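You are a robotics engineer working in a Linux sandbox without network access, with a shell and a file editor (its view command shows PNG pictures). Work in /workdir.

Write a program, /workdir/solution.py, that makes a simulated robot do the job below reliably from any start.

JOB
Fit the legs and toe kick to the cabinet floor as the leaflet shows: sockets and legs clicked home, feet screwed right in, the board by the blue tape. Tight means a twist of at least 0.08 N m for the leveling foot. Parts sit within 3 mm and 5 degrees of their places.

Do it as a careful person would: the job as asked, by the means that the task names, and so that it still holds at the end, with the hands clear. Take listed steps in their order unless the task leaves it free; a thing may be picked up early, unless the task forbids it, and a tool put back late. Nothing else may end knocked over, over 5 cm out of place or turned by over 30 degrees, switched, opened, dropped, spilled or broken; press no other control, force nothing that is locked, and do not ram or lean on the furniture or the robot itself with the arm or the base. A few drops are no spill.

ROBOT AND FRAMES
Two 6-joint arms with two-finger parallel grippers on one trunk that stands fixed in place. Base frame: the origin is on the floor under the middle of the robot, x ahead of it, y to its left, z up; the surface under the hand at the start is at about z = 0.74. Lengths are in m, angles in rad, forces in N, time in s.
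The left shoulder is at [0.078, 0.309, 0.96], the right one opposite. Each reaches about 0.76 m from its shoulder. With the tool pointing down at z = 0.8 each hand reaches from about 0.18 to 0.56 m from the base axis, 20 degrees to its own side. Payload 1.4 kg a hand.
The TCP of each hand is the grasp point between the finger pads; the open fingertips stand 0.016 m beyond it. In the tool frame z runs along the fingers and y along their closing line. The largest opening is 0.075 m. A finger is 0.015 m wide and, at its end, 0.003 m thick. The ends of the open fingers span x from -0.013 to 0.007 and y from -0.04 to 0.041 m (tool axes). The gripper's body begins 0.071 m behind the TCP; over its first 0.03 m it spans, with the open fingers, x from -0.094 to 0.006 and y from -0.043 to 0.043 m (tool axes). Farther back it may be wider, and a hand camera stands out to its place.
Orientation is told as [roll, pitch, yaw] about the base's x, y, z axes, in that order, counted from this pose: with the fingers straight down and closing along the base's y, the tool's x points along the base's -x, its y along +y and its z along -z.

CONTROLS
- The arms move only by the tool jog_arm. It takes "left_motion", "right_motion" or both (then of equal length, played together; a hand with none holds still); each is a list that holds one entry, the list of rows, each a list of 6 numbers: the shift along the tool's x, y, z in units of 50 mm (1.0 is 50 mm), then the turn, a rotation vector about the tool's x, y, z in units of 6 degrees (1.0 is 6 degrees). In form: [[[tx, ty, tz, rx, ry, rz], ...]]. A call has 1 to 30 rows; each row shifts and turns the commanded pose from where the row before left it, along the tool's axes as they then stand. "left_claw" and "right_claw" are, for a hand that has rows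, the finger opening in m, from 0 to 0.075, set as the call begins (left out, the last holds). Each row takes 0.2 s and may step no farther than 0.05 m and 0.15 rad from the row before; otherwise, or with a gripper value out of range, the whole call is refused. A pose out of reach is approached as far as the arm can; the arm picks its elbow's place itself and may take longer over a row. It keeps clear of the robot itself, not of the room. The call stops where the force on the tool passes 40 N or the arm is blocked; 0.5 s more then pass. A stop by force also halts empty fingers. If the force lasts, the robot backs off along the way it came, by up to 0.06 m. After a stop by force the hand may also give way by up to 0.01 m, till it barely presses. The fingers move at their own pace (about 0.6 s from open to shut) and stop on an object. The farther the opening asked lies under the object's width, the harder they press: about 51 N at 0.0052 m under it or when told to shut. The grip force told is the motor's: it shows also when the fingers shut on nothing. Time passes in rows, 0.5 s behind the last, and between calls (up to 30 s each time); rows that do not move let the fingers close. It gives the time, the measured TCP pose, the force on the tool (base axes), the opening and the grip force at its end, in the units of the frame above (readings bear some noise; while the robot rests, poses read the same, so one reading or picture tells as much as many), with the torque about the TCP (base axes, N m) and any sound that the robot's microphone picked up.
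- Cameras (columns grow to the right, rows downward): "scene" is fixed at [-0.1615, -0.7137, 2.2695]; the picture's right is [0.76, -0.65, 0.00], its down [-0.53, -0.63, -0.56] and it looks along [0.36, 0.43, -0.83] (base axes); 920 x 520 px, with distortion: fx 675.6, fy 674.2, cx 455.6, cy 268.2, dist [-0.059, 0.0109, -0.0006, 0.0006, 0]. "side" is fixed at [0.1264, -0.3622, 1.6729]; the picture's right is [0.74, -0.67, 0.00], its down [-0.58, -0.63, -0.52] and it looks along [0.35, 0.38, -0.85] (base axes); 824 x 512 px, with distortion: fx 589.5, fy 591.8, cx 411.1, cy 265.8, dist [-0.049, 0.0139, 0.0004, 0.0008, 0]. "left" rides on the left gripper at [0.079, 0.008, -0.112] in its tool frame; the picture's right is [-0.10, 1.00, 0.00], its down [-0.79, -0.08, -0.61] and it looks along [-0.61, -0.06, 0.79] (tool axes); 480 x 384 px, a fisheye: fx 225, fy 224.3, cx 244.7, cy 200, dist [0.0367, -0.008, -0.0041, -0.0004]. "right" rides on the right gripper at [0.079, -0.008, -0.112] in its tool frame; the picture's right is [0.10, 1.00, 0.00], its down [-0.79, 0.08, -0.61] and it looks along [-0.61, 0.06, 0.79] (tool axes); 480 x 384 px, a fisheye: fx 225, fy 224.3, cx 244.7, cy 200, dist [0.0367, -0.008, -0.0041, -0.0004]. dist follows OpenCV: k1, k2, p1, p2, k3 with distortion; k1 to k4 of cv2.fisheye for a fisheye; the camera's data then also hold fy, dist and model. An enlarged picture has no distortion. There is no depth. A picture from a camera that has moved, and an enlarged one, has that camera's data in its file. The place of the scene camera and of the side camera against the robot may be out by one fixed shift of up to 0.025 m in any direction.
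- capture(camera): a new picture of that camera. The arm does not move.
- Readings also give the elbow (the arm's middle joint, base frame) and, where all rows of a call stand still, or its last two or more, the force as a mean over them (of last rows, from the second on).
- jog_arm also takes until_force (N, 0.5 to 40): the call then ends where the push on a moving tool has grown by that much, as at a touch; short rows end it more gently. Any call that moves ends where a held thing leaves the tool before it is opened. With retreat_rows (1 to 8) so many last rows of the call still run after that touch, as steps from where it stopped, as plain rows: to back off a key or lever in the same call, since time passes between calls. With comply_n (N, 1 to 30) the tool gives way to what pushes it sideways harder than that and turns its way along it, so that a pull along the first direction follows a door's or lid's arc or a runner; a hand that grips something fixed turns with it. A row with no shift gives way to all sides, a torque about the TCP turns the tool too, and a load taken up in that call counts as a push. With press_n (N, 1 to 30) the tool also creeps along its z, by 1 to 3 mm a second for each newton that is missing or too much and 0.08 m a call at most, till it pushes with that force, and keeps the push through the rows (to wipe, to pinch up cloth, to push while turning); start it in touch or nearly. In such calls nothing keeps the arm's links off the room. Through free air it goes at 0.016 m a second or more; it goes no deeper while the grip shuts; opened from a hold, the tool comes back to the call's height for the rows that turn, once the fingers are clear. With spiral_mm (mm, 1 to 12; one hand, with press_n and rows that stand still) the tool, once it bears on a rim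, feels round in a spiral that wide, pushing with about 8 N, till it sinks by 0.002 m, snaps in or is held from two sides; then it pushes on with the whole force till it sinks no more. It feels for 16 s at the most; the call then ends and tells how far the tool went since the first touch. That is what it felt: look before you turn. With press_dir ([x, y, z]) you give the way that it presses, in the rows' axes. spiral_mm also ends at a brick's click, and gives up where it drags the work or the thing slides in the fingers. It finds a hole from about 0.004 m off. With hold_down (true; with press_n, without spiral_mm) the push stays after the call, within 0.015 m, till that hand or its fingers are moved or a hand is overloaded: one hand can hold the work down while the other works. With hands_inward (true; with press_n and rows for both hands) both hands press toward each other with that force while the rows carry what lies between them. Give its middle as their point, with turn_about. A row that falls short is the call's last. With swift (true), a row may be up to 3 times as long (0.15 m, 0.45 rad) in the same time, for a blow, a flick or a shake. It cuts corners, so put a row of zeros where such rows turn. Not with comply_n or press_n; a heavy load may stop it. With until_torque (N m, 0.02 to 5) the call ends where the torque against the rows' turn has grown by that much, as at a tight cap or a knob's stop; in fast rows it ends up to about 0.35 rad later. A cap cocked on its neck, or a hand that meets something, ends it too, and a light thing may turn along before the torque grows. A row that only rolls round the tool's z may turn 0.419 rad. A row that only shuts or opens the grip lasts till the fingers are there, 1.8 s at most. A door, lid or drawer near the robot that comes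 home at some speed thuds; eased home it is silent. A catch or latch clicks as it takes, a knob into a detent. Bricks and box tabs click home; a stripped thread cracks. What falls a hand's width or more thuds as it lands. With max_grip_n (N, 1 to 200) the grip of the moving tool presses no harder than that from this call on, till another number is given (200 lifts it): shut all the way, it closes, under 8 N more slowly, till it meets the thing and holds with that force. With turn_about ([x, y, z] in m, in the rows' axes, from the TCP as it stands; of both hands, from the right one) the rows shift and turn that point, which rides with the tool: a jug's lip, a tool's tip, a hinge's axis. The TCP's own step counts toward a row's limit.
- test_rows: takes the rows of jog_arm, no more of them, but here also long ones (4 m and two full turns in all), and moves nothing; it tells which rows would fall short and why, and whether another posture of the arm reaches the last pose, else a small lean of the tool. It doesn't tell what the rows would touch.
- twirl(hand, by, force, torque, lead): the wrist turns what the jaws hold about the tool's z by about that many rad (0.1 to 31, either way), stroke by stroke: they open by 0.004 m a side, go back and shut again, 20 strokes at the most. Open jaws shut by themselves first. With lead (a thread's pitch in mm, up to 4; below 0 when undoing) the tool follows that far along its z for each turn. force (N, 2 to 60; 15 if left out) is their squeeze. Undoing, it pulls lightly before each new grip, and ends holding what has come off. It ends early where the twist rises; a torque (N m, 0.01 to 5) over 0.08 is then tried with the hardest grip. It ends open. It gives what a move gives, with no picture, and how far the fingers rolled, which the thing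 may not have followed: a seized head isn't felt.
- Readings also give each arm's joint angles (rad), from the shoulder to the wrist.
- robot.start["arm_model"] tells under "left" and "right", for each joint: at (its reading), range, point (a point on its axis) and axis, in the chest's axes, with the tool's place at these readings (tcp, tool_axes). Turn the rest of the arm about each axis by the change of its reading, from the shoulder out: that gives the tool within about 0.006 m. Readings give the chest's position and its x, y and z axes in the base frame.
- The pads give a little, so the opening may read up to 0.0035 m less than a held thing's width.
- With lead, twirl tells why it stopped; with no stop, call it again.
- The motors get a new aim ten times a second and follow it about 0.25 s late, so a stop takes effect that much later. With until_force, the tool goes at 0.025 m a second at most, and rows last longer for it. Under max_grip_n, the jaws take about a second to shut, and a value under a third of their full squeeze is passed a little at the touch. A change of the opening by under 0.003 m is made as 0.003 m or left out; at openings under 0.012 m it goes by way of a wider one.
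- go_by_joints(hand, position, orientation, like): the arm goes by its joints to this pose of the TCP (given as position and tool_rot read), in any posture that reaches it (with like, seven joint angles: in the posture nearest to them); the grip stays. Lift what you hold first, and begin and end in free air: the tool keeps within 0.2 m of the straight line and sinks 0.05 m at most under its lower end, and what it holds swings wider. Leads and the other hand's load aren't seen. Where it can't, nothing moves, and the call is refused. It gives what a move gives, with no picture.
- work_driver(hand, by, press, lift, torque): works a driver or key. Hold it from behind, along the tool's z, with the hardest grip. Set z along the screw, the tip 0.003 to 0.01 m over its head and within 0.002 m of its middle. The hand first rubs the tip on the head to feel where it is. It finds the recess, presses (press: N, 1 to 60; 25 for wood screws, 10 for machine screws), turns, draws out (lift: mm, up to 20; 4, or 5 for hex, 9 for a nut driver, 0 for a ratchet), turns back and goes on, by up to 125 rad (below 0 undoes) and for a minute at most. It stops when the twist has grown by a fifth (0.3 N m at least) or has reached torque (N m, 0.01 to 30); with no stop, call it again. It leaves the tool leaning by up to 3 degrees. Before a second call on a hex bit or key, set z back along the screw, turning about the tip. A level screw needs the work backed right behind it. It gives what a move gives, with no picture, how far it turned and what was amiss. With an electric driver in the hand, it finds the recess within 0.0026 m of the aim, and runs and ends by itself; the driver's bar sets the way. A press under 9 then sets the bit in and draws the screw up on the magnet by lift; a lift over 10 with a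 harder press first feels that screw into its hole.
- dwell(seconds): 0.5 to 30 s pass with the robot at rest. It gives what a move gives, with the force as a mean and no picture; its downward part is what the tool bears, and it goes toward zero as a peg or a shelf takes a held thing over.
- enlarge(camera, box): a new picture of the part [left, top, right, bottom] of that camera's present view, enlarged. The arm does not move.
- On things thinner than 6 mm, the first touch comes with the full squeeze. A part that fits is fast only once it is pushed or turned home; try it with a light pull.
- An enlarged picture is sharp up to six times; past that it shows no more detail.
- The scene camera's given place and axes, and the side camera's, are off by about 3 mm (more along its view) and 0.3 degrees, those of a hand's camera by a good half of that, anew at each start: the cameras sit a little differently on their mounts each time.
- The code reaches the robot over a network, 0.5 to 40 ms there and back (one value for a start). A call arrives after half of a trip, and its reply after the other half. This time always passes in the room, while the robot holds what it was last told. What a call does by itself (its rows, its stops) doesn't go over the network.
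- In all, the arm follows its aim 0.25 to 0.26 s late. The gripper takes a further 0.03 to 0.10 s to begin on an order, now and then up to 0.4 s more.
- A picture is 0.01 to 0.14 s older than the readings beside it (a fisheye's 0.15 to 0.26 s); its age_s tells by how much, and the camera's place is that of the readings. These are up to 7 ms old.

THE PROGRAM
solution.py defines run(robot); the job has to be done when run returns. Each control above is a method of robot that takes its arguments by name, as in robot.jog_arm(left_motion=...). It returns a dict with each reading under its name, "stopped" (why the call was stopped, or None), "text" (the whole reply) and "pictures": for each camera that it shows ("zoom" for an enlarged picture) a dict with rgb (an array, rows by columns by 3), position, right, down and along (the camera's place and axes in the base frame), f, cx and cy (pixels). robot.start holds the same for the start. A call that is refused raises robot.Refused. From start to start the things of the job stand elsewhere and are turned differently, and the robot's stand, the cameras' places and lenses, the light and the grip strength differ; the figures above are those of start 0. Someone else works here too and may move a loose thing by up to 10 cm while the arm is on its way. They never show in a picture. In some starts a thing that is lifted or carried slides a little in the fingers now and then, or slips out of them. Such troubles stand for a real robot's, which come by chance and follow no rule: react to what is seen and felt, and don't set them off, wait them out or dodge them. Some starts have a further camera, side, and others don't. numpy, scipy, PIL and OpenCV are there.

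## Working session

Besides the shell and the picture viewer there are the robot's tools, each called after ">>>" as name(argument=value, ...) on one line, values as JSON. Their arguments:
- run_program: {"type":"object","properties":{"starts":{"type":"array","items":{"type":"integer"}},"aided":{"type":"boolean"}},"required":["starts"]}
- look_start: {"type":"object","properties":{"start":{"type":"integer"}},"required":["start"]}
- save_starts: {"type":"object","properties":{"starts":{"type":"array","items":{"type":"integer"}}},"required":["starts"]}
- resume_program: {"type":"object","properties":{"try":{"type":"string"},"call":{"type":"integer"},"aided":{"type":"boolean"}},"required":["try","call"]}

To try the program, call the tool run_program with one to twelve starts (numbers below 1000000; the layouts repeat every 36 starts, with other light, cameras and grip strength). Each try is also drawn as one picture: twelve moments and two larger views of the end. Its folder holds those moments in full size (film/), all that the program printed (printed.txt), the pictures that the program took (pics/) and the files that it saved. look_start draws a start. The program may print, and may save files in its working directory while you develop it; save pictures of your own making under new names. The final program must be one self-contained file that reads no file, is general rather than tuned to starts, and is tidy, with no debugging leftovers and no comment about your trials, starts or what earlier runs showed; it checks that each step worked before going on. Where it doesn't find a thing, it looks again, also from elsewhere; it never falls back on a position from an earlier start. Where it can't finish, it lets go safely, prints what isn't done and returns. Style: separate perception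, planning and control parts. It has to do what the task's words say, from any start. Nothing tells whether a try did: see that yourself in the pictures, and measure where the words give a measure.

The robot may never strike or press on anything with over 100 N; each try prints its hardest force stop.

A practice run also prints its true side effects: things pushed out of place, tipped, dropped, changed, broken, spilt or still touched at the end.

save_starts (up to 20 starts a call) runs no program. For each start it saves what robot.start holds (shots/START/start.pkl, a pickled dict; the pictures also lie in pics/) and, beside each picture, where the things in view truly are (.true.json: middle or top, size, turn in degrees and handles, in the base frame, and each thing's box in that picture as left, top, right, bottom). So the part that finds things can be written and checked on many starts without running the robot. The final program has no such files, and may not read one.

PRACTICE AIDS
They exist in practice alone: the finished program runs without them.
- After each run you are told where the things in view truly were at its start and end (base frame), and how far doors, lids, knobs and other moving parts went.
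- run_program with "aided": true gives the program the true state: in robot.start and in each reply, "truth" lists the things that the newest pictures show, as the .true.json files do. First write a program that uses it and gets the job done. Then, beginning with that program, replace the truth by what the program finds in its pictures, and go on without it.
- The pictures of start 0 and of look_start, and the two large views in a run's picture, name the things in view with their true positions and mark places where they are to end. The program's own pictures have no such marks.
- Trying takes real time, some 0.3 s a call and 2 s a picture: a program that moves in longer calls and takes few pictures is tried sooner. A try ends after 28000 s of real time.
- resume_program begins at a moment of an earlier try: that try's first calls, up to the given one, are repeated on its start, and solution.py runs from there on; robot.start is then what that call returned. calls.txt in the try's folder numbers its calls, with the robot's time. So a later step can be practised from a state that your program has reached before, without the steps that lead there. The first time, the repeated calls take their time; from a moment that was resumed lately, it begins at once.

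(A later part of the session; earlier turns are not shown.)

```bash
cd /workdir && cat src/g_job.py src/f_fit.py
```

```text
# ======================================================================================
# The job
# ======================================================================================


class Job:
    """Takes the leaflet's steps in their order, and goes on after a setback."""

    TRIES = 8

    def __init__(self, robot):
        self.world = World()
        self.arms = [Arm(robot, side) for side in ("left", "right")]
        self.planner = Planner(self.world, self.arms)
        self.scout = Scout(self.world, self.arms, self.planner)
        self.fitter = Fitter(self.world, self.planner, self.scout)

    # ---------------------------------------------------------------- the steps

    def prepare(self, attempt):
        self.scout.learn_arms()
        self.scout.survey()

    def make_room(self, attempt):
        """Draw the panel nearer where its far side is at the end of the arms' reach."""
        pull = None if attempt else self.planner.panel_pull()
        if pull:
            self.fitter.pull_panel(*pull)

    def bring(self, shape, hole, attempt):
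        """Make one move toward having a part of that shape in its place."""
        if self.world.last_seen is not None or not self.world.at_hand(shape):
            self.scout.look_into(shape, hole)
            self.scout.find_missing()
        for thing in self.world.at_hand(shape):
            self.scout.learn_ends(thing)
        things = [thing for thing in self.world.at_hand(shape) if thing.ends_known]
        if not things:
            raise Setback(f"no {shape.name} is at hand")
        self.world.move_panel(level(self.world.panel.pose, PANEL_Z))
        home = self.world.home(shape, hole)
        in_place = [thing for thing in things if np.linalg.norm((thing.middle - place_of(home))[:2]) < 30 * MM]
        on_panel = [thing for thing in things if self.world.support(thing.middle) == PANEL_Z]
        moves = (self.planner.next_move(choice, home, attempt) for choice in (in_place, on_panel, things) if choice)
        move = next(filter(None, moves), None)
        if move is None:
            self.fitter.rake(*self.planner.rake(things))
        else:
            self.fitter.take(move)
            if move.final:
                self.fitter.insert(move.arm, hole, 1.2 if attempt or shape is FOOT else 0.5)
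            else:
                self.fitter.set_down(move.arm, move.goal)

    def fit(self, shape, hole, attempt):
        for _ in range(8):
            if (shape, hole) not in self.world.fitted:
                self.bring(shape, hole, attempt)
        if (shape, hole) not in self.world.fitted:
            raise Setback(f"no {shape.name} could be brought to its place")
        if shape is FOOT:
            self.fitter.screw(hole)

    def fit_board(self, attempt):
        board = (self.world.at_hand(BOARD) or [self.scout.find_board()])[0]
        self.world.move_panel(level(self.world.panel.pose, PANEL_Z))
        move, pinch = self.planner.board_move(board, self.world.home(BOARD, None))
        self.fitter.take_board(move, pinch, 18 + 12 * attempt)
        self.fitter.insert_board(move.arm)

    # ---------------------------------------------------------------- their order

    def undone(self):
        """The parts that are not yet home, in the leaflet's order; within one kind, the far places come first."""
        def reach(hole):
            return min(np.linalg.norm(place_of(self.world.home(BOARD, hole)) - arm.linkage.base) for arm in self.arms)

        return [(shape, hole) for shape, holes in PLACES.items()
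                for hole in (sorted(holes, key=reach, reverse=True) if self.world.panel else holes)
                if (shape, hole) not in self.world.fitted or shape is FOOT and hole not in self.world.screwed]

    def recover(self):
        """Free the hands after a setback, and find again what has gone astray."""
        for arm in self.arms:
            if arm.load and not arm.holds(arm.load.width):
                self.world.last_seen, arm.load = place_of(arm.pose), None
            self.fitter.back_off(arm)
        if self.world.panel:
            self.scout.check_panel()
        for arm in self.arms:
            if arm.load:
                self.fitter.put_aside(arm)

    def persist(self, step, *args):
        """Try a step until it works; returns whether it did."""
        for attempt in range(self.TRIES):
            try:
                if attempt:
                    self.recover()
                step(*args, attempt)
                return True
            except (Setback, ValueError) as setback:
                print(f"Setback: {setback}.")
        return False

    def work(self):
        for _ in range(2 * len(self.undone())):
            if any(arm.pops for arm in self.arms):
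                self.persist(lambda attempt: self.scout.check_clicked())
            if not self.undone():
                return
            shape, hole = self.undone()[0]
            if not (self.persist(self.fit_board) if shape is BOARD else self.persist(self.fit, shape, hole)):
                return

    def withdraw(self, attempt):
        """Bring the hands clear of the work, after setting down what they hold."""
        for arm in self.arms:
            if arm.load:
                raise Setback(f"the {arm.side} hand still holds a {arm.load.thing.shape.name}")
            self.fitter.back_off(arm)
            self.scout.park(arm)

    def give_up(self):
        for arm in self.arms:
            with suppress(Setback):
                if arm.load:
                    self.fitter.lower_and_let_go(arm)
                self.fitter.back_off(arm)

    def report(self):
        for shape, hole in self.undone():
            print(f"Not done: the {shape.name}" + (f" at the {hole} hole." if hole else "."))
        if not self.undone():
            print("Done: the sockets, clips, legs, feet and the board are fitted.")


def run(robot):
    job = Job(robot)
    if job.persist(job.prepare) and job.persist(job.make_room):
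        job.work()
    if not job.persist(job.withdraw):
        job.give_up()
    job.report()


DIP = 7 * MM  # fine moves end with this much of a descent
FULL_TURN = 2 * np.pi * THREAD_LENGTH / THREAD_PITCH  # takes a foot to the end of its thread
FREE_RUN, SURELY_TIGHT = FULL_TURN - 45 * DEG, FULL_TURN + 90 * DEG
TIGHT = 0.08  # N m
RUNNING_PUSH, TIGHTENING_PUSH = 5.0, 13.0  # these raise the friction of the socket, against which a foot is turned


class Fitter:
    """The hands' skills. Each checks its result and raises Setback if that is amiss."""

    def __init__(self, world, planner, scout):
        self.world, self.planner, self.scout = world, planner, scout

    # ---------------------------------------------------------------- taking and leaving

    def over(self, arm, tool, thing):
        """The tool's pose, raised until the fingertips clear the top of the thing."""
        top = apply(thing.pose, thing.shape.corners)[:, 2].max()
        return self.planner.above(arm, tool, max(HOVER, top + 28 * MM - tool[2, 3]))

    def close_in(self, arm, thing, grasp, opening, measure):
        """Bring the open fingers round a thing, measuring it anew on the way. They stay over whatever their tips touch."""
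        planned, raised = thing.middle, 0.0
        self.scout.go(arm, arm.linkage.read_joints(self.over(arm, thing.pose @ grasp, thing)), opening)
        for count in range(7):
            measure(count > 0)
            goal = shift(0, 0, raised) @ thing.pose @ grasp
            if np.linalg.norm(thing.middle - planned) > 25 * MM or arm.linkage.slack(arm.linkage.read_joints(goal)) < -0.05:
                raise Setback(f"the {thing.shape.name} is not where the hand can take it")
            if np.linalg.norm(place_of(goal) - place_of(arm.pose)) < (1.5 + 0.3 * count) * MM:
                break
            stopped = arm.steer(goal, 6 * MM, DIP, until_force=10)
            short = arm.pose[2, 3] - goal[2, 3]
            if stopped or short > 2.5 * MM and arm.read_pose[2, 3] - arm.aim[2, 3] > 4.5 * MM:
                raised += max(short, 0) + 1 * MM
                if raised > 7.5 * MM:
                    raise Setback(f"something is in the fingers' way to the {thing.shape.name}")
        arm.tare()

    def take(self, move):
        arm, thing = move.arm, move.thing
        opening = self.planner.roomy_costs(arm, (thing.pose @ move.grasp)[None], move.width, HOVER, [thing])[1][0]
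        self.close_in(arm, thing, move.grasp, opening, lambda again: self.scout.sight(arm, thing, again))
        arm.grip()
        self.world.loose.remove(thing)
        arm.load = Load(thing, inverse(arm.pose) @ thing.pose, move.width)
        arm.load.seat[1, 3] -= apply(arm.load.seat, thing.shape.middle)[1]
        if not arm.holds(move.width) or arm.steer(self.planner.above(arm, arm.pose, HOVER), 8 * MM, until_force=14):
            self.world.lose(thing)
            self.let_go(arm, opening)
            raise Setback(f"the {thing.shape.name} did not come up with the hand")
        self.check_hold(arm)
        if not self.scout.sight_load(arm, 0.0):
            raise Setback(f"the {thing.shape.name} in the hand can't be made out")
        aside = np.clip(apply(arm.load.seat, thing.shape.middle)[1], -2 * MM, 2 * MM)
        arm.linkage.errors[12] -= aside / 2
        arm.load.seat[1, 3] -= aside / 2

    @staticmethod
    def check_hold(arm):
        if not arm.holds(arm.load.width):
            raise Setback(f"the {arm.load.thing.shape.name} slipped out of the hand")

    def let_go(self, arm, opening):
        """Open the fingers and lift them clear of what they held."""
        thing = arm.load.thing
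        arm.relax()
        thing.pose, arm.load = arm.pose @ arm.load.seat, None
        arm.play([], claw=opening, rest=4)
        arm.steer(self.over(arm, arm.pose, thing), step=8 * MM)

    def carry(self, arm, goal, rise, pressed=False):
        """Bring the load over its goal; returns the goal as spun for the arm, and the opening to let go with."""
        goal, opening = self.planner.spin_for(arm, goal, rise, pressed)
        self.scout.go(arm, arm.linkage.read_joints(shift(0, 0, rise) @ goal @ inverse(arm.load.seat)))
        self.check_hold(arm)
        return goal, opening

    def set_down(self, arm, goal):
        """Stand or lay the load on the panel."""
        thing = arm.load.thing
        goal, opening = self.carry(arm, goal, 22 * MM)
        seen_level = inverse(self.world.panel.pose)
        goal = self.scout.sight_panel(arm, arm.view()).pose @ seen_level @ goal
        self.scout.sight_load(arm, 0.2)
        goal = spun_like(goal, thing.pose) if thing.shape.round else goal
        for height in (9 * MM, 5 * MM):
            arm.steer(shift(0, 0, height) @ goal @ inverse(arm.load.seat), 6 * MM, DIP)
        arm.tare()
        arm.steer(shift(0, 0, -2.5 * MM) @ goal @ inverse(arm.load.seat), step=1.5 * MM, until_force=3.5)
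        self.let_go(arm, opening)
        self.world.loose.append(thing)
        self.scout.sight(arm, thing)

    def back_off(self, arm):
        """Lift a hand out from among the parts."""
        arm.relax()
        if self.planner.clearance(arm, arm.joints[None], arm.width, load=arm.load)[0] < 15 * MM:
            if not arm.load and 5 * MM < arm.width < 60 * MM:
                arm.play([], claw=arm.width + 12 * MM, rest=4)
            arm.steer(self.planner.above(arm, arm.pose, 45 * MM), step=6 * MM, until_force=20)

    def put_aside(self, arm):
        """Set the load down wherever the hand can."""
        self.set_down(arm, self.planner.resting_place(arm))

    def lower_and_let_go(self, arm):
        """As a last resort, lower the load straight down until it rests on something, and leave it there."""
        arm.tare()
        bottom = apply(arm.pose @ arm.load.seat, arm.load.thing.shape.corners)[:, 2].min()
        arm.steer(shift(0, 0, TABLE_Z - bottom) @ arm.pose, step=2 * MM, until_force=4)
        self.let_go(arm, opening_for(arm.load.width))

    def drag(self, thing, arm, tool, draw, push, measure):
        """Hook a thing with the shut fingertips and draw it along under a push."""
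        hook = inverse(thing.pose) @ tool
        self.scout.go(arm, arm.linkage.read_joints(self.planner.above(arm, tool, 25 * MM)), 0.0)
        for height in (14 * MM, 9 * MM):
            measure()
            arm.steer(self.planner.above(arm, thing.pose @ hook, height), step=6 * MM, until_force=8)
        arm.tare()
        arm.steer(thing.pose @ hook, step=1.5 * MM, until_force=3)
        shares = np.linspace(0, 1, 12)[:, None]
        arm.bear(shift(*(shares * draw).T) @ arm.pose, np.minimum(4 * shares, 1) * push, FINGERTIP, [arm.lag] * len(shares), until_force=22)
        arm.relax()
        arm.steer(self.planner.above(arm, shift(*-6 * MM * unit(draw)) @ arm.pose, 40 * MM), step=6 * MM)

    def rake(self, thing, arm, tool, draw):
        """Draw a part nearer that is too far to grasp."""
        self.drag(thing, arm, shift(0, 0, -4 * MM) @ tool, draw, 1.5 * unit(draw) - 2 * UP, lambda: self.scout.sight(arm, thing))
        thing.pose = shift(*draw) @ thing.pose
        self.world.lose(thing)

    def pull_panel(self, arm, tool, draw):
        """Draw the panel a little nearer by its far edge."""
        panel = self.world.panel
        self.drag(panel, arm, tool, draw + 7 * MM * unit(draw), 6 * unit(draw) - 2.5 * UP, lambda: self.scout.sight_panel(arm, arm.view()))
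        self.world.move_panel(shift(*draw) @ panel.pose)
        self.scout.check_panel()

    # ---------------------------------------------------------------- putting parts in

    def line_up(self, arm, gauge):
        """Steer the load to just over the mouth of its place, as the gauge shows it; returns its home."""
        load, shape = arm.load, arm.load.thing.shape
        for count in range(10):
            self.check_hold(arm)
            home = gauge()
            home = spun_like(home, load.thing.pose) if shape.round else home
            misses = apply(inverse(home) @ load.thing.pose, TIPS.get(shape, np.zeros((1, 3))))
            misses[:, :2] -= TIPS.get(shape, np.zeros((1, 3)))[:, :2]
            gap, aside = misses[:, 2].min() - DEPTH[shape], np.linalg.norm(misses[:, :2], axis=1).max()
            askew = np.linalg.norm(rotation_vector(load.thing.pose @ inverse(home)))
            near = (0.45 + 0.15 * count + 0.8 * (shape is BOARD)) * MM
            if count and gap < 8 * MM and aside < near and askew < (1.2 + 0.2 * count) * DEG:
                break
            if askew > 5 * DEG and np.isinf(self.planner.pose_costs(arm, (home @ inverse(load.seat))[None], load.width, 0, reserve=0)[0]):
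                raise Setback(f"the {shape.name} has shifted in the hand")
            wanted = home @ shift(0, 0, DEPTH[shape] + (4.5 if count else 6.5) * MM)
            if askew < 0.7 * DEG and shape is not BOARD:
                wanted[:3, :3] = load.thing.pose[:3, :3]
            arm.steer(wanted @ inverse(load.seat), 4 * MM, DIP, until_force=9)
        return home

    def slide_in(self, arm, gauge, rest=0.0):
        """Slide the load into the mouth of its place and on toward its rest height.

        Returns the plunge and its depth at which the load is to rest, or None twice if the load does not enter.
        """
        load, shape = arm.load, arm.load.thing.shape
        for _ in range(2):
            home = self.line_up(arm, gauge)
            height = apply(inverse(home) @ load.thing.pose, TIPS.get(shape, np.zeros((1, 3))))[:, 2].mean()
            plunge, mouth = Plunge(arm, place_of(load.seat) * (shape is not BOARD), -home[:3, 2]), height - DEPTH[shape]
            plunge.go(mouth + 8 * MM)
            if plunge.depth < mouth + 5 * MM:
                plunge.wiggle(5, 2.5 * MM)
                plunge.go(mouth + 9 * MM)
            self.check_hold(arm)
            if plunge.depth > mouth + 5 * MM:
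                plunge.go(height - rest + 1 * MM, until_force=7)
                return plunge, height - rest
            plunge.go(mouth - 9 * MM)
        return None, None

    @staticmethod
    def press_home(plunge, force, done):
        """Press until done; in between, let the hand give way to whatever wedges the load."""
        for attempt in range(3):
            if not done():
                if attempt:
                    plunge.arm.relax()
                    plunge.start = shift(*-plunge.depth * plunge.down) @ plunge.arm.pose
                    plunge.wiggle(min(force, 12), 1.5 * MM)
                plunge.press(force + 3 * attempt)

    def present(self, arm, hole):
        """Bring the load over its place and see how it now sits in the hand; returns the opening to let go with.

        A leg is measured on the way, over the bare panel, for its end is lost against a dark socket.
        """
        shape = arm.load.thing.shape
        home, rise = self.world.home(shape, hole), DEPTH[shape] + 18 * MM
        if shape is LEG:
            inward = 70 * MM * unit((place_of(self.world.panel.pose) - place_of(home)) * [1, 1, 0])
            goal = self.planner.spin_for(arm, home, rise, True)[0]
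            joints = arm.linkage.read_joints(shift(*inward + rise * UP) @ goal @ inverse(arm.load.seat))
            if arm.linkage.slack(joints) > SLACK / 2:
                self.scout.go(arm, joints)
                self.check_hold(arm)
                self.scout.sight_load(arm, 0.12)
        opening = self.carry(arm, home, rise, shape in CLICKING)[1]
        if shape is not LEG:
            self.scout.sight_load(arm, 0.15)
        return opening

    def insert(self, arm, hole, lean):
        """Slide the load into its place and press it home; what takes it may lean by so many degrees."""
        thing, shape = arm.load.thing, arm.load.thing.shape
        rest, clicks = THREAD_LENGTH if shape is FOOT else 0.0, arm.clicks
        for _ in range(2):
            opening = self.present(arm, hole)
            plunge, bottom = self.slide_in(arm, lambda: self.scout.gauge(arm, hole, lean), rest)
            if plunge:
                break
        else:
            raise Setback(f"the {shape.name} would not go into its place")
        if shape in CLICKING:
            self.press_home(plunge, 32, lambda: arm.clicks > clicks)
        else:
            plunge.press(5)
            self.press_home(plunge, 7, lambda: plunge.depth > bottom - 2 * MM)
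        self.let_go(arm, opening)
        thing.pose = self.world.home(shape, hole) @ shift(0, 0, rest)
        self.world.fitted[shape, hole], home = thing, arm.clicks > clicks
        try:
            if not home:
                height = self.scout.height_of_fitted(arm, shape, hole, rise=5)
                home = shape not in CLICKING and height is not None and height < rest + 3.5 * MM
        finally:
            if not home:
                self.world.unfit(shape, hole)
        if not home:
            raise Setback(f"the {shape.name} did not go right home")

    # ---------------------------------------------------------------- the board

    def take_board(self, move, pinch, force):
        """Pinch the board with that force, keep it upright while it rises out of its stand, and only then grip it hard."""
        arm, board = move.arm, move.thing
        self.close_in(arm, board, pinch, BOARD_OPENING, lambda again: self.scout.sight(arm, board, again))
        start = arm.pose
        arm.grip(force)
        self.world.lose(board)
        arm.load = Load(board, inverse(move.grasp), move.width)
        for rise in np.arange(0, 37, 6) * MM:
            arm.steer(self.planner.above(arm, start, rise), step=3 * MM, rest=1)
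        arm.grip()
        self.check_hold(arm)
        self.scout.sight_load(arm, 0.0)

    def insert_board(self, arm):
        """Slide the board down into both channels and centre it; it arrives with its foot swung away from the legs."""
        board, lean = arm.load.thing, self.planner.board_lean(arm)
        self.carry(arm, self.world.home(BOARD, None) @ lean @ shift(0, 9 * MM, 0) @ turn("x", 7 * DEG), DEPTH[BOARD] + 25 * MM)
        watcher = self.scout.post_watcher(arm, self.scout.on_panel(0, 0.11, 0.04), 0.5, 55 * DEG)
        plunge, bottom = self.slide_in(arm, lambda: self.scout.gauge_held_board(arm, watcher) @ lean)
        if not plunge:
            raise Setback("the board would not go into the clips")
        plunge.press(8)
        self.press_home(plunge, 14, lambda: plunge.depth > bottom - 1.5 * MM)
        for _ in range(4):
            arm.relax()
            home = self.scout.gauge_held_board(arm, watcher)
            along = apply(inverse(home), board.middle)[0]
            if abs(along) < 1.2 * MM:
                break
            arm.steer(shift(*-along * home[:3, 0]) @ arm.pose, step=1 * MM, until_force=6)
        self.let_go(arm, 30 * MM)
        self.world.fitted[BOARD, None] = board
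        seen = self.scout.gauge_board(board, [arm, watcher], 2.0)
        misses = apply(inverse(self.world.home(BOARD, None)) @ board.pose, TIPS[BOARD]) - TIPS[BOARD]
        if seen and np.abs(misses).max() > 2.6 * MM:
            self.world.unfit(BOARD, None)
            raise Setback("the board is not quite in its place")

    # ---------------------------------------------------------------- screwing

    def foot_height(self, arm, hole):
        height = self.scout.height_of_fitted(arm, FOOT, hole)
        if height is None:
            raise Setback("the foot to be screwed in can't be made out")
        return height

    def stroke(self, crank, hole, steps, push):
        def counted():
            for step in steps:
                self.world.turned[hole] += step
                yield step

        crank.stroke(counted(), push)

    def watch_crank(self, crank, hole):
        """Check that the open hand is still round the foot's home, and that the foot sinks as it should."""
        height = self.foot_height(crank.arm, hole)
        if np.linalg.norm(crank.miss(self.world.home(FOOT, hole))[:2]) > 4 * MM:
            raise Setback("the hand has strayed from the foot")
        if abs(height - crank.height) > 3.2 * MM:
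            self.world.turned[hole] = np.clip(FULL_TURN * (1 - (height - 1 * MM) / THREAD_LENGTH), 0, FREE_RUN)
            self.world.tight.discard(hole)
            raise Setback("the foot does not follow its thread")

    def screw(self, hole):
        """Screw a foot in until it is tight."""
        foot, turned = self.world.fitted[FOOT, hole], self.world.turned
        height = THREAD_LENGTH * max(1 - turned[hole] / FULL_TURN, 0)
        foot.pose = self.world.home(FOOT, hole) @ shift(0, 0, THREAD_LENGTH / 2)
        arm, grasp, sweep = self.planner.stroke(foot)
        foot.pose = self.world.home(FOOT, hole) @ shift(0, 0, height)
        self.close_in(arm, foot, grasp, opening_for(FOOT_WIDTH), lambda again: self.foot_height(arm, hole))
        crank = Crank(arm, self.world.home(FOOT, hole), grasp, sweep, height)
        crank.rehearse(lambda: self.scout.sight_panel(arm, arm.view()) and self.world.home(FOOT, hole))
        while turned[hole] < FREE_RUN - 1 * DEG:
            self.stroke(crank, hole, [min(sweep, FREE_RUN - turned[hole])], RUNNING_PUSH)
            self.watch_crank(crank, hole)
        (self.tighten_with_clip if hole in CLIP_HOLES else self.tighten)(crank, hole)
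        self.watch_crank(crank, hole)
        self.world.screwed.add(hole)
        arm.steer(self.over(arm, arm.pose, foot), 8 * MM)

    def tighten(self, crank, hole):
        """Turn a foot on past the end of its thread, where its leg turns along, and press harder until the twist is enough."""
        push = TIGHTENING_PUSH
        while hole not in self.world.tight:
            if push > 2 * TIGHTENING_PUSH:
                raise Setback("the foot does not come tight")
            self.stroke(crank, hole, np.array([0.8, 0.1, 0.1]) * crank.sweep, push)
            if self.world.turned[hole] > SURELY_TIGHT:
                push += 4
                if crank.added_twist > TIGHT:
                    self.world.tight.add(hole)

    def tighten_with_clip(self, crank, hole):
        """Turn a foot on in small steps until it is tight, while the other hand's camera watches the clip on its leg.

        A clip that is taken past its home is taken on round, for turning back would loosen the foot.
        """
        channel, span, world = apply(self.world.home(CLIP, hole), CLIP_CHANNEL.middle), 24 * DEG, self.world
        seen = []  # the clip's turn, and the foot's

        def next_step():
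            """How far to turn on; None if the clip is hidden where it matters."""
            yaw = self.scout.clip_turn(watcher, hole)
            if yaw is None:
                far = hole in world.tight and seen and seen[-1][0] % (2 * np.pi) + seen[-1][1] - world.turned[hole] > 2 * span
                return span if far else None
            seen.append((yaw, world.turned[hole]))
            yaws = np.array(seen)[:, 0]
            followed = wrap(np.median(yaws[:5]) - yaws[-2:])
            if followed.min() > 2.5 * DEG or crank.added_twist > TIGHT * (1.2 if followed[-1] > 1 * DEG else 1.8):
                world.tight.add(hole)
            if hole not in world.tight:
                return (0.2 if followed[-1] > 2.5 * DEG else 1.5 if followed[-1] > 1 * DEG else 3.2) * DEG
            left = yaw % (2 * np.pi)
            return 0.0 if abs(yaw) < 4.5 * DEG else max(left - 14 * DEG, 0.7 * left)

        def steps():
            room = span
            while room > 1 * DEG and (step := next_step()):
                yield min(room, step)
                room -= step

        for first in np.array([0, 0.5, 1, 0.25, 0.75]) * (crank.sweep - span):
            crank.swing(first + span)
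            swept = crank.arm.body()
            crank.swing(first)
            watcher = self.scout.post_watcher(crank.arm, channel, 0.38, 50 * DEG, swept)
            for _ in range(25):
                step = next_step()
                if step == 0:
                    return
                if step is None:
                    break
                self.stroke(crank, hole, steps(), TIGHTENING_PUSH)
        raise Setback("the clip does not come round to its place")
```

```bash
cd /workdir && cat src/e_job.py
```

```text
class Scout:
    """Moves the arms through free air and keeps the world model true with their cameras."""

    # Spots to look at, in the panel's frame, and the kinds of part that are laid out there.
    PART_SPOTS = [((-0.33, -0.04), (SOCKET, LEG)), ((-0.33, 0.18), (SOCKET, LEG)), ((0.35, -0.04), (FOOT, CLIP)), ((0.35, 0.18), (FOOT, CLIP))]
    # Looks that show an arm's errors: place along the panel, distance, and bearing, slant and roll in degrees.
    TRIAL_LOOKS = [(0.05, 0.42, 0, 30, 0), (0.1, 0.33, 35, 25, -35), (0.1, 0.33, -35, 25, 35), (0.12, 0.3, 0, 55, 0),
                   (0.1, 0.3, 20, 10, 70), (0.1, 0.3, -20, 10, -70), (0.14, 0.26, 0, 15, 0), (0.24, 0.3, 0, 35, 0)]

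    def __init__(self, world, arms, planner):
        self.world, self.arms, self.planner = world, arms, planner

    def park(self, arm):
        if np.abs(arm.joints - PARKED).max() > 0.1:
            arm.travel(*self.planner.route(arm, PARKED, arm.width))

    def go(self, arm, joints, claw=None, alone=True, exact=True):
        """Bring an arm to these joint angles, or near them; the other one first gets out of the way."""
        if self.world.panel:
            self.world.move_panel(level(self.world.panel.pose, PANEL_Z))
        for other in self.arms:
            if alone and other is not arm and not other.load:
                self.park(other)
        if not arm.travel(*self.planner.route(arm, joints, max(arm.width, claw or 0)), claw) and exact:
            raise Setback(f"the {arm.side} arm fell short of its goal")

    def look_at(self, point, distance, arms=None, alone=True, **wishes):
        """Bring the best placed free hand's camera to bear on a point; returns the arm and its view, or None twice."""
        choices = [(*self.planner.viewpoint(arm, point, distance, alone=alone, **wishes), arm) for arm in arms or self.arms if not arm.load]
        _, joints, arm = min(choices, key=lambda choice: choice[0])
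        if joints is None:
            return None, None
        self.go(arm, joints, WIDEST, alone, exact=False)
        return arm, arm.view()

    def post_watcher(self, arm, point, distance, slant, hiders=()):
        """Have the other hand's camera look along the panel at a point where this arm works; returns that other arm."""
        watcher = next(other for other in self.arms if other is not arm)
        outward = point - watcher.linkage.base
        along = self.world.panel.pose[:3, 0] * np.sign(self.world.panel.pose[:3, 0] @ (arm.linkage.base - watcher.linkage.base))
        hiders = [*hiders, *arm.body()] + [thing for thing in self.world.things() if thing.shape in (BOARD, LEAFLET, FOOT)]
        bearing = np.clip(wrap(np.arctan2(along[1], along[0]) - np.arctan2(outward[1], outward[0])), -60 * DEG, 60 * DEG)
        if not self.look_at(point, distance, [watcher], False, bearing=bearing, slant=slant, hiders=hiders)[1]:
            raise Setback(f"the {watcher.side} hand finds no place from which to watch")
        return watcher

    def on_panel(self, x, y, z=0.0):
        return apply(self.world.panel.pose, np.array([x, y, z]))

    # ---------------------------------------------------------------- the panel

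    def find_panel(self):
        """Look over the table until the panel shows; returns the view and the sighting."""
        for slant, spot, arm in itertools.product((25, 40), [(0.42, 0.15), (0.42, -0.05), (0.42, 0.35)], self.arms):
            view = None if arm.load else self.look_at(np.r_[spot, PANEL_Z], 0.5, [arm], slant=slant * DEG)[1]
            if view:
                sightings = [locate(view, PANEL, guess, camera_doubt(view, place_of(guess), 15, 3) + doubt(8, 1.5))
                             for guess in guess_panel(view)]
                best = max(sightings, key=lambda sighting: sighting.match * sighting.in_view)
                if best.good(0.6 if self.world.fitted else 0.7, 0.45):
                    return view, best
        raise Setback("the cabinet floor is not to be seen")

    def learn_arms(self):
        """Find the panel, and learn from looks at it where each hand truly is."""
        looks = [self.find_panel()]
        panel = self.world.panel = Thing(PANEL, calibrate(looks[0][1].pose, looks))
        self.guard_leaflet(panel.pose @ shift(0, 0.16, 0))
        for arm in sorted(self.arms, key=lambda arm: arm.linkage is not looks[0][0].linkage):
            side = np.sign(apply(inverse(panel.pose), arm.linkage.base)[0])
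            for along, distance, *angles in self.TRIAL_LOOKS:
                wishes = dict(zip(("bearing", "slant", "roll"), np.array(angles) * DEG))
                view = self.look_at(self.on_panel(side * along, 0), distance, [arm], **wishes)[1]
                if view:
                    known = sum(seen.linkage is arm.linkage for seen, _ in looks)
                    unsure = camera_doubt(view, place_of(panel.pose), *((18, 4), (12, 2.5), (7, 1.5))[min(known, 2)])
                    sighting = locate(view, PANEL, panel.pose, unsure)
                    if sighting.good(0.7, 0.3):
                        looks.append((view, sighting))
                        panel.pose = calibrate(panel.pose, looks)
            if sum(view.linkage is arm.linkage for view, _ in looks) < 3:
                raise Setback(f"the {arm.side} hand has too poor a view of the cabinet floor")

    def check_panel(self):
        """Look whether the panel has been moved, with the hands kept high."""
        with self.world.hands_over(0.12):
            arm, view = self.look_at(place_of(self.world.panel.pose), 0.42)
            if not view or not self.match_panel(arm, view):
                self.world.move_panel(self.find_panel()[1].pose)

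    def in_the_way(self, arm, without=()):
        """The things that may hide something from an arm's camera."""
        for other in self.arms:
            if other.load:
                other.load.thing.pose = other.pose @ other.load.seat
        things = self.world.things() + [other.load.thing for other in self.arms if other.load]
        things += [part for other in self.arms if other is not arm for part in other.body()]
        return [thing for thing in things if thing not in without and thing.shape not in (PANEL, RACK, LEAFLET)]

    def match_panel(self, arm, view):
        """Set the panel, with all that is fitted to it, where this view shows it; returns the sighting, or None."""
        guess, others = self.world.panel.pose, self.in_the_way(arm)
        for slide in (3, 14):
            unsure = camera_doubt(view, place_of(guess), 4, 0.8) + doubt((slide, slide, 0.1), (0.1, 0.1, slide / 4))
            sighting = locate(view, PANEL, guess, unsure, others)
            if sighting.good(0.62, 0.08):
                self.world.move_panel(sighting.pose)
                return sighting
        return None

    def sight_panel(self, arm, view):
        sighting = self.match_panel(arm, view)
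        if not sighting:
            raise Setback("the cabinet floor is not where it was")
        return sighting

    # ---------------------------------------------------------------- the board and the leaflet

    def guard_leaflet(self, board_pose):
        """Keep the hands out of all the room behind the board in which the leaflet may stand."""
        self.world.fixtures = [thing for thing in self.world.fixtures if thing.shape is not LEAFLET] + [
            Thing(LEAFLET, level(board_pose, TABLE_Z) @ shift(x, 0.045, 0) @ LEAFLET_LEAN) for x in (-0.1, 0.1)]

    def find_board(self):
        """Look for the board behind the panel, and else on it."""
        self.world.loose = [thing for thing in self.world.loose if thing.shape is not BOARD]
        for distance, slant in ((0.42, 35), (0.5, 50), (0.35, 20)):
            arm, view = self.look_at(self.on_panel(0, 0.2), distance, slant=slant * DEG)
            if view:
                frame, others = level(self.world.panel.pose, TABLE_Z), self.in_the_way(arm)
                guesses = [frame @ shift(x, y, 0) for x, y in itertools.product((0, -0.08, 0.08), (0.2, 0.16, 0.25, 0.3))]
                for guess in guesses + [self.world.home(BOARD, None), self.world.panel.pose] * bool(self.world.fitted):
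                    unsure = camera_doubt(view, place_of(guess), 3, 0.6) + doubt((25, 18, 0.5), (0.5, 0.2, 5), frame)
                    sighting = locate(view, BOARD, guess, unsure, others)
                    if sighting.good(0.62, 0.35):
                        self.world.loose.append(Thing(BOARD, sighting.pose))
                        return self.world.loose[-1]
        raise Setback("the board is not to be seen")

    def find_leaflet(self, board):
        frame = level(board.pose, TABLE_Z)
        self.guard_leaflet(frame)
        view = self.look_at(apply(frame, np.array([0, 0.14, 0.15])), 0.55, slant=65 * DEG)[1]
        if view:
            unsure = doubt((18, 15, 2), (1.5, 0.4, 4), frame)
            best = max((locate(view, LEAFLET, frame @ shift(x, 0.06, 0) @ LEAFLET_LEAN, unsure, [board]) for x in np.arange(-0.1, 0.11, 0.04)),
                       key=lambda sighting: sighting.match * sighting.in_view ** 0.3)
            if best.good(0.55, 0.25):
                self.world.fixtures = [thing for thing in self.world.fixtures if thing.shape is not LEAFLET] + [Thing(LEAFLET, best.pose)]

    # ---------------------------------------------------------------- the small parts

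    def survey(self):
        """Find everything that is laid out on the table."""
        self.world.loose = []
        self.find_leaflet(self.find_board())
        for spot, shapes in self.PART_SPOTS:
            self.look_over(self.on_panel(*spot), shapes)
        rack = find_rack(self.world.panel, self.world.at_hand(SOCKET))
        if rack is not None:
            self.world.fixtures += [Thing(RACK, rack), Thing(RACK, rack @ shift(RACK_SPAN, 0, 0))]
        self.find_missing()
        self.world.ground = TABLE_Z

    def missing(self):
        held = [arm.load.thing.shape for arm in self.arms if arm.load]
        return [shape for shape in (SOCKET, LEG, FOOT, CLIP) if self.world.missing(shape) > held.count(shape)]

    def find_missing(self, rounds=2):
        """Look for parts that are not accounted for: where one was last seen, then everywhere, and again from other sides."""
        near, self.world.last_seen = self.world.last_seen, None
        spots = [self.on_panel(x, y) for (x, y), _ in self.PART_SPOTS] + [self.on_panel(x, y) for x in (-0.12, 0.12) for y in (-0.04, 0.18)]
        if near is not None:
            spots = [np.r_[near[:2], PANEL_Z]] + sorted(spots, key=lambda spot: np.linalg.norm(spot - near))
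        with self.world.hands_over(0.08):
            for attempt, spot in itertools.product(range(rounds), spots):
                if self.missing():
                    self.look_over(spot, self.missing(), bearing=self.planner.random.uniform(-0.8, 0.8) * (attempt > 0),
                                   slant=(22 + 15 * (attempt % 2)) * DEG)

    def look_into(self, shape, hole):
        """See whether a part that was lost over its place stands in it."""
        home, near = self.world.home(shape, hole), self.world.last_seen
        if not self.world.missing(shape) or near is not None and np.linalg.norm((near - place_of(home))[:2]) > 60 * MM:
            return
        arm, view = self.look_at(apply(home, shape.middle), 0.3, slant=45 * DEG)
        if view:
            self.sight_panel(arm, view)
            guess, others = self.world.home(shape, hole) @ shift(0, 0, 6 * MM), self.in_the_way(arm)
            zoom = arm.view(apply(guess, shape.middle), shape.radius + 30 * MM)
            sighting = locate(zoom, shape, guess, doubt((1.5, 1.5, 5), (3, 3, 12)), others)
            if sighting.good(0.7, 0.25) and has_colour(zoom, shape, sighting.pose, others):
                self.world.loose.append(Thing(shape, sighting.pose))

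    def look_over(self, spot, shapes, **wishes):
        """Enlarge each blot of the right colour round a spot, and note the parts that are found."""
        arm, view = self.look_at(spot, 0.36, **wishes)
        for group in ((SOCKET, LEG), (FOOT,), (CLIP,)) if view else ():
            tried = []
            while len(tried) < 12 and set(group) & set(shapes) & set(self.missing()):
                others = self.in_the_way(arm)
                known = others + [thing for thing in self.world.fixtures if thing.shape is LEAFLET]
                seeds = [seed for seed in blobs(view, group[0], spot, 0.25, known)
                         if self.on_table(seed) and all(np.linalg.norm(seed - old) > 18 * MM for old in tried)]
                if not seeds:
                    break
                tried.append(seeds[0])
                support = self.world.support(seeds[0])
                seed = view.on_plane(view.project(seeds[0]), support + 22 * MM)
                zoom = arm.view(seed, 0.085)
                thing = identify(zoom, group, seed, support, others)
                if thing and thing.shape in self.missing() and all(np.linalg.norm(thing.middle - other.middle) > 25 * MM for other in others):
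                    self.world.loose.append(thing)
                    if not thing.ends_known:
                        tell_ends(zoom, thing, others)

    def on_table(self, point):
        x, y, _ = apply(inverse(self.world.panel.pose), point)
        return -0.56 < x < 0.62 and -0.26 < y < 0.44

    def sight(self, arm, thing, again=False):
        """Measure a loose thing anew, with less doubt if that is done again. If it is gone, strike it off."""
        shape, others, millimetres = thing.shape, self.in_the_way(arm, [thing]), 2.0 if again else 4.0
        if shape is BOARD:
            view, unsure = arm.view(), doubt((millimetres, millimetres, 0.3), (0.1, 0.1, millimetres / 5), thing.pose)
        else:
            view = arm.view(thing.middle, shape.radius + 25 * MM)
            unsure = camera_doubt(view, thing.middle, millimetres, 0.6) + doubt((millimetres, millimetres, 0.5), (0.6, 0.6, millimetres))
        sighting = locate(view, shape, thing.pose, unsure, others)
        if shape is not BOARD and sighting.match < 0.7 and not again:
            other = identify(view, [shape], thing.middle, self.world.support(thing.middle), others, sighting.match + 0.15)
            if other:
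                thing.pose, thing.ends_known = other.pose, other.ends_known
                raise Setback(f"a {shape.name} lies otherwise than it seemed")
        strayed = np.linalg.norm(apply(sighting.pose, shape.middle) - thing.middle) > 12 * MM
        if not sighting.good(0.65 if strayed else 0.5, 0.1) or strayed and not has_colour(view, shape, sighting.pose, others):
            self.world.lose(thing)
            raise Setback(f"a {shape.name} is not where it was")
        thing.pose = sighting.pose
        if not thing.ends_known:
            tell_ends(view, thing, others)

    def learn_ends(self, leg):
        """Look along a leg until it shows which of its ends is open."""
        axis = leg.pose[:3, 2]
        for aside, slant in itertools.product((0, 25, -25), (50, 35, 65)):
            if not leg.ends_known:
                arm = min(self.arms, key=lambda arm: np.linalg.norm(leg.middle - arm.linkage.base))
                bearing = wrap(2 * (np.arctan2(axis[1], axis[0]) - np.arctan2(*(leg.middle - arm.linkage.base)[1::-1]))) / 2
                if self.look_at(leg.middle, 0.26, [arm], bearing=bearing + aside * DEG, slant=slant * DEG)[1]:
                    self.sight(arm, leg)

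    # ---------------------------------------------------------------- the work in hand

    def sight_load(self, arm, margin, view=None):
        """Measure how the held part sits between the fingers; returns whether the view shows it.

        It keeps its seat unless another one fits the picture better by the margin.
        """
        load, shape = arm.load, arm.load.thing.shape
        others, guess = self.in_the_way(arm, [load.thing]), arm.pose @ load.seat
        view = view or (arm.view() if shape is BOARD else arm.view(load.thing.middle, shape.radius + 15 * MM))

        def unsure(slide):
            spin = doubt(0.1, (0.1, 0.1, 0.1 if shape is BOARD else 4 * slide), guess)
            askew = 0.3 if shape is BOARD else slide
            return doubt((2.5 * slide, min(1.5, 3 * slide), 2.5 * slide), (askew, 4 * slide, askew), arm.pose) + spin

        best = refine(view, shape, guess, guess, unsure(0.12 if margin else 0.6), others)
        if margin:
            best.pose = guess
        for slide, lead in ((1, margin + 0.04), (3.5, max(margin, 0.25))):
            if best.match + best.detail + lead < 1.95:
                other = locate(view, shape, guess, unsure(slide), others)
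                if other.match + other.detail > max(best.match + best.detail + lead, 1.25):
                    best = other
        if best.good(0.55, 0.08):
            load.seat, load.thing.pose = inverse(arm.pose) @ best.pose, best.pose
        return best.good(0.55, 0.08)

    def sight_fitted(self, arm, view, thing, lean=1.0, rise=0.3, spin=0.1):
        """Measure a fitted part, which may lean about its hole, stand high or be turned by so many degrees and millimetres."""
        unsure = pivot_doubt((thing.middle - place_of(self.world.panel.pose)) * UP, (1, 1, rise), (lean, lean, spin)) + doubt(0.5, 0.05)
        sighting = locate(view, thing.shape, thing.pose, unsure, self.in_the_way(arm, [thing]))
        if sighting.good(0.5, 0.05):
            thing.pose = sighting.pose
        return sighting.good(0.5, 0.05)

    def gauge(self, arm, hole, lean):
        """Measure the held part and what is to take it, which may lean by so many degrees; returns the part's home."""
        shape = arm.load.thing.shape
        panel = self.sight_panel(arm, arm.view())
        home = self.world.home(shape, hole)
        top, bottom = apply(arm.load.thing.pose, 2 * shape.middle[2] * UP), apply(home, (DEPTH[shape] - 20 * MM) * UP)
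        zoom = arm.view((top + bottom) / 2, np.linalg.norm(top - bottom) / 2 + 35 * MM)
        self.sight_load(arm, 0.4, zoom)
        if shape is SOCKET:
            closer = refine(zoom, PANEL, panel.pose, panel.pose, panel.covariance, self.in_the_way(arm))
            if closer.good(0.6, 0):
                self.world.move_panel(closer.pose)
            return self.world.home(shape, hole)
        receiver = self.world.fitted[RECEIVER[shape], hole]
        receiver.pose = self.world.home(receiver.shape, hole)
        self.sight_fitted(arm, zoom, receiver, lean)
        home = home @ turn("z", CLIP_LEAD)
        return spun_like(receiver.pose @ shift(0, 0, HOME_HEIGHT[shape] - HOME_HEIGHT[receiver.shape]), home)

    def height_of_fitted(self, arm, shape, hole, rise=3.0):
        """Measure a part in its place; returns how far it stands over its home, or None if it is not seen there."""
        thing = self.world.fitted[shape, hole]
        self.sight_panel(arm, arm.view())
        before = thing.pose
        if not self.sight_fitted(arm, arm.view(thing.middle, shape.radius + 25 * MM), thing, 1.2, rise, 3.0):
            return None
        if shape.round:
            thing.pose = spun_like(thing.pose, before)
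        return apply(inverse(self.world.home(shape, hole)), thing.middle)[2] - shape.middle[2]

    def check_clicked(self):
        """After a pop, look which of the parts that were clicked in has come out."""
        for arm in self.arms:
            arm.pops = 0
        for hole in HOLES:
            shape = next((shape for shape in (LEG, SOCKET) if (shape, hole) in self.world.fitted), None)
            arm = shape and (FOOT, hole) not in self.world.fitted and self.look_at(self.world.fitted[shape, hole].middle, 0.3, slant=45 * DEG)[0]
            if arm:
                height = self.height_of_fitted(arm, shape, hole)
                if height is None or height > 2.5 * MM:
                    self.world.unfit(shape, hole)

    def clip_turn(self, watcher, hole):
        """The clockwise angle that takes a fitted clip to its home; None if its channel is hidden."""
        self.sight_panel(watcher, watcher.view())
        clip, home = self.world.fitted[CLIP, hole], self.world.home(CLIP, hole)
        zoom = watcher.view(apply(home, CLIP.middle), 75 * MM)
        pose = find_channel(zoom, home, self.in_the_way(watcher, [clip]))
        if pose is None:
            return None
        clip.pose = pose
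        self.sight_fitted(watcher, zoom, clip, lean=0.3, spin=4)
        return yaw_of(inverse(home) @ clip.pose)

    def gauge_board(self, board, eyes, millimetres=5.0):
        """Measure the board against the panel with these arms' cameras; returns whether it was made out.

        The pose that the last of them sees is noted.
        """
        unsure, seen = doubt(np.array([1.6, 0.8, 1]) * millimetres, (2, 2.5, 1), self.world.panel.pose), False
        local = inverse(self.world.panel.pose) @ board.pose
        for eye in eyes:
            view = eye.view() if eye.load else eye.view(self.on_panel(0, 0.06, 0.03), 0.27)
            self.sight_panel(eye, view)
            sighting = locate(view, BOARD, self.world.panel.pose @ local, unsure, self.in_the_way(eye, [board]))
            if sighting.good(0.5, 0.05):
                local, unsure, seen = inverse(self.world.panel.pose) @ sighting.pose, sighting.covariance + doubt(0.4, 0.1), True
        board.pose = self.world.panel.pose @ local
        return seen

    def gauge_held_board(self, arm, watcher):
        """Measure the held board with the other hand's camera and then with the holding hand's own; returns its home."""
        load = arm.load
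        self.sight_panel(arm, arm.view())
        load.thing.pose = arm.pose @ load.seat
        if not self.gauge_board(load.thing, [watcher, arm]):
            raise Setback("the board in the hand can't be made out")
        load.seat = inverse(arm.pose) @ load.thing.pose
        return self.world.home(BOARD, None)
```

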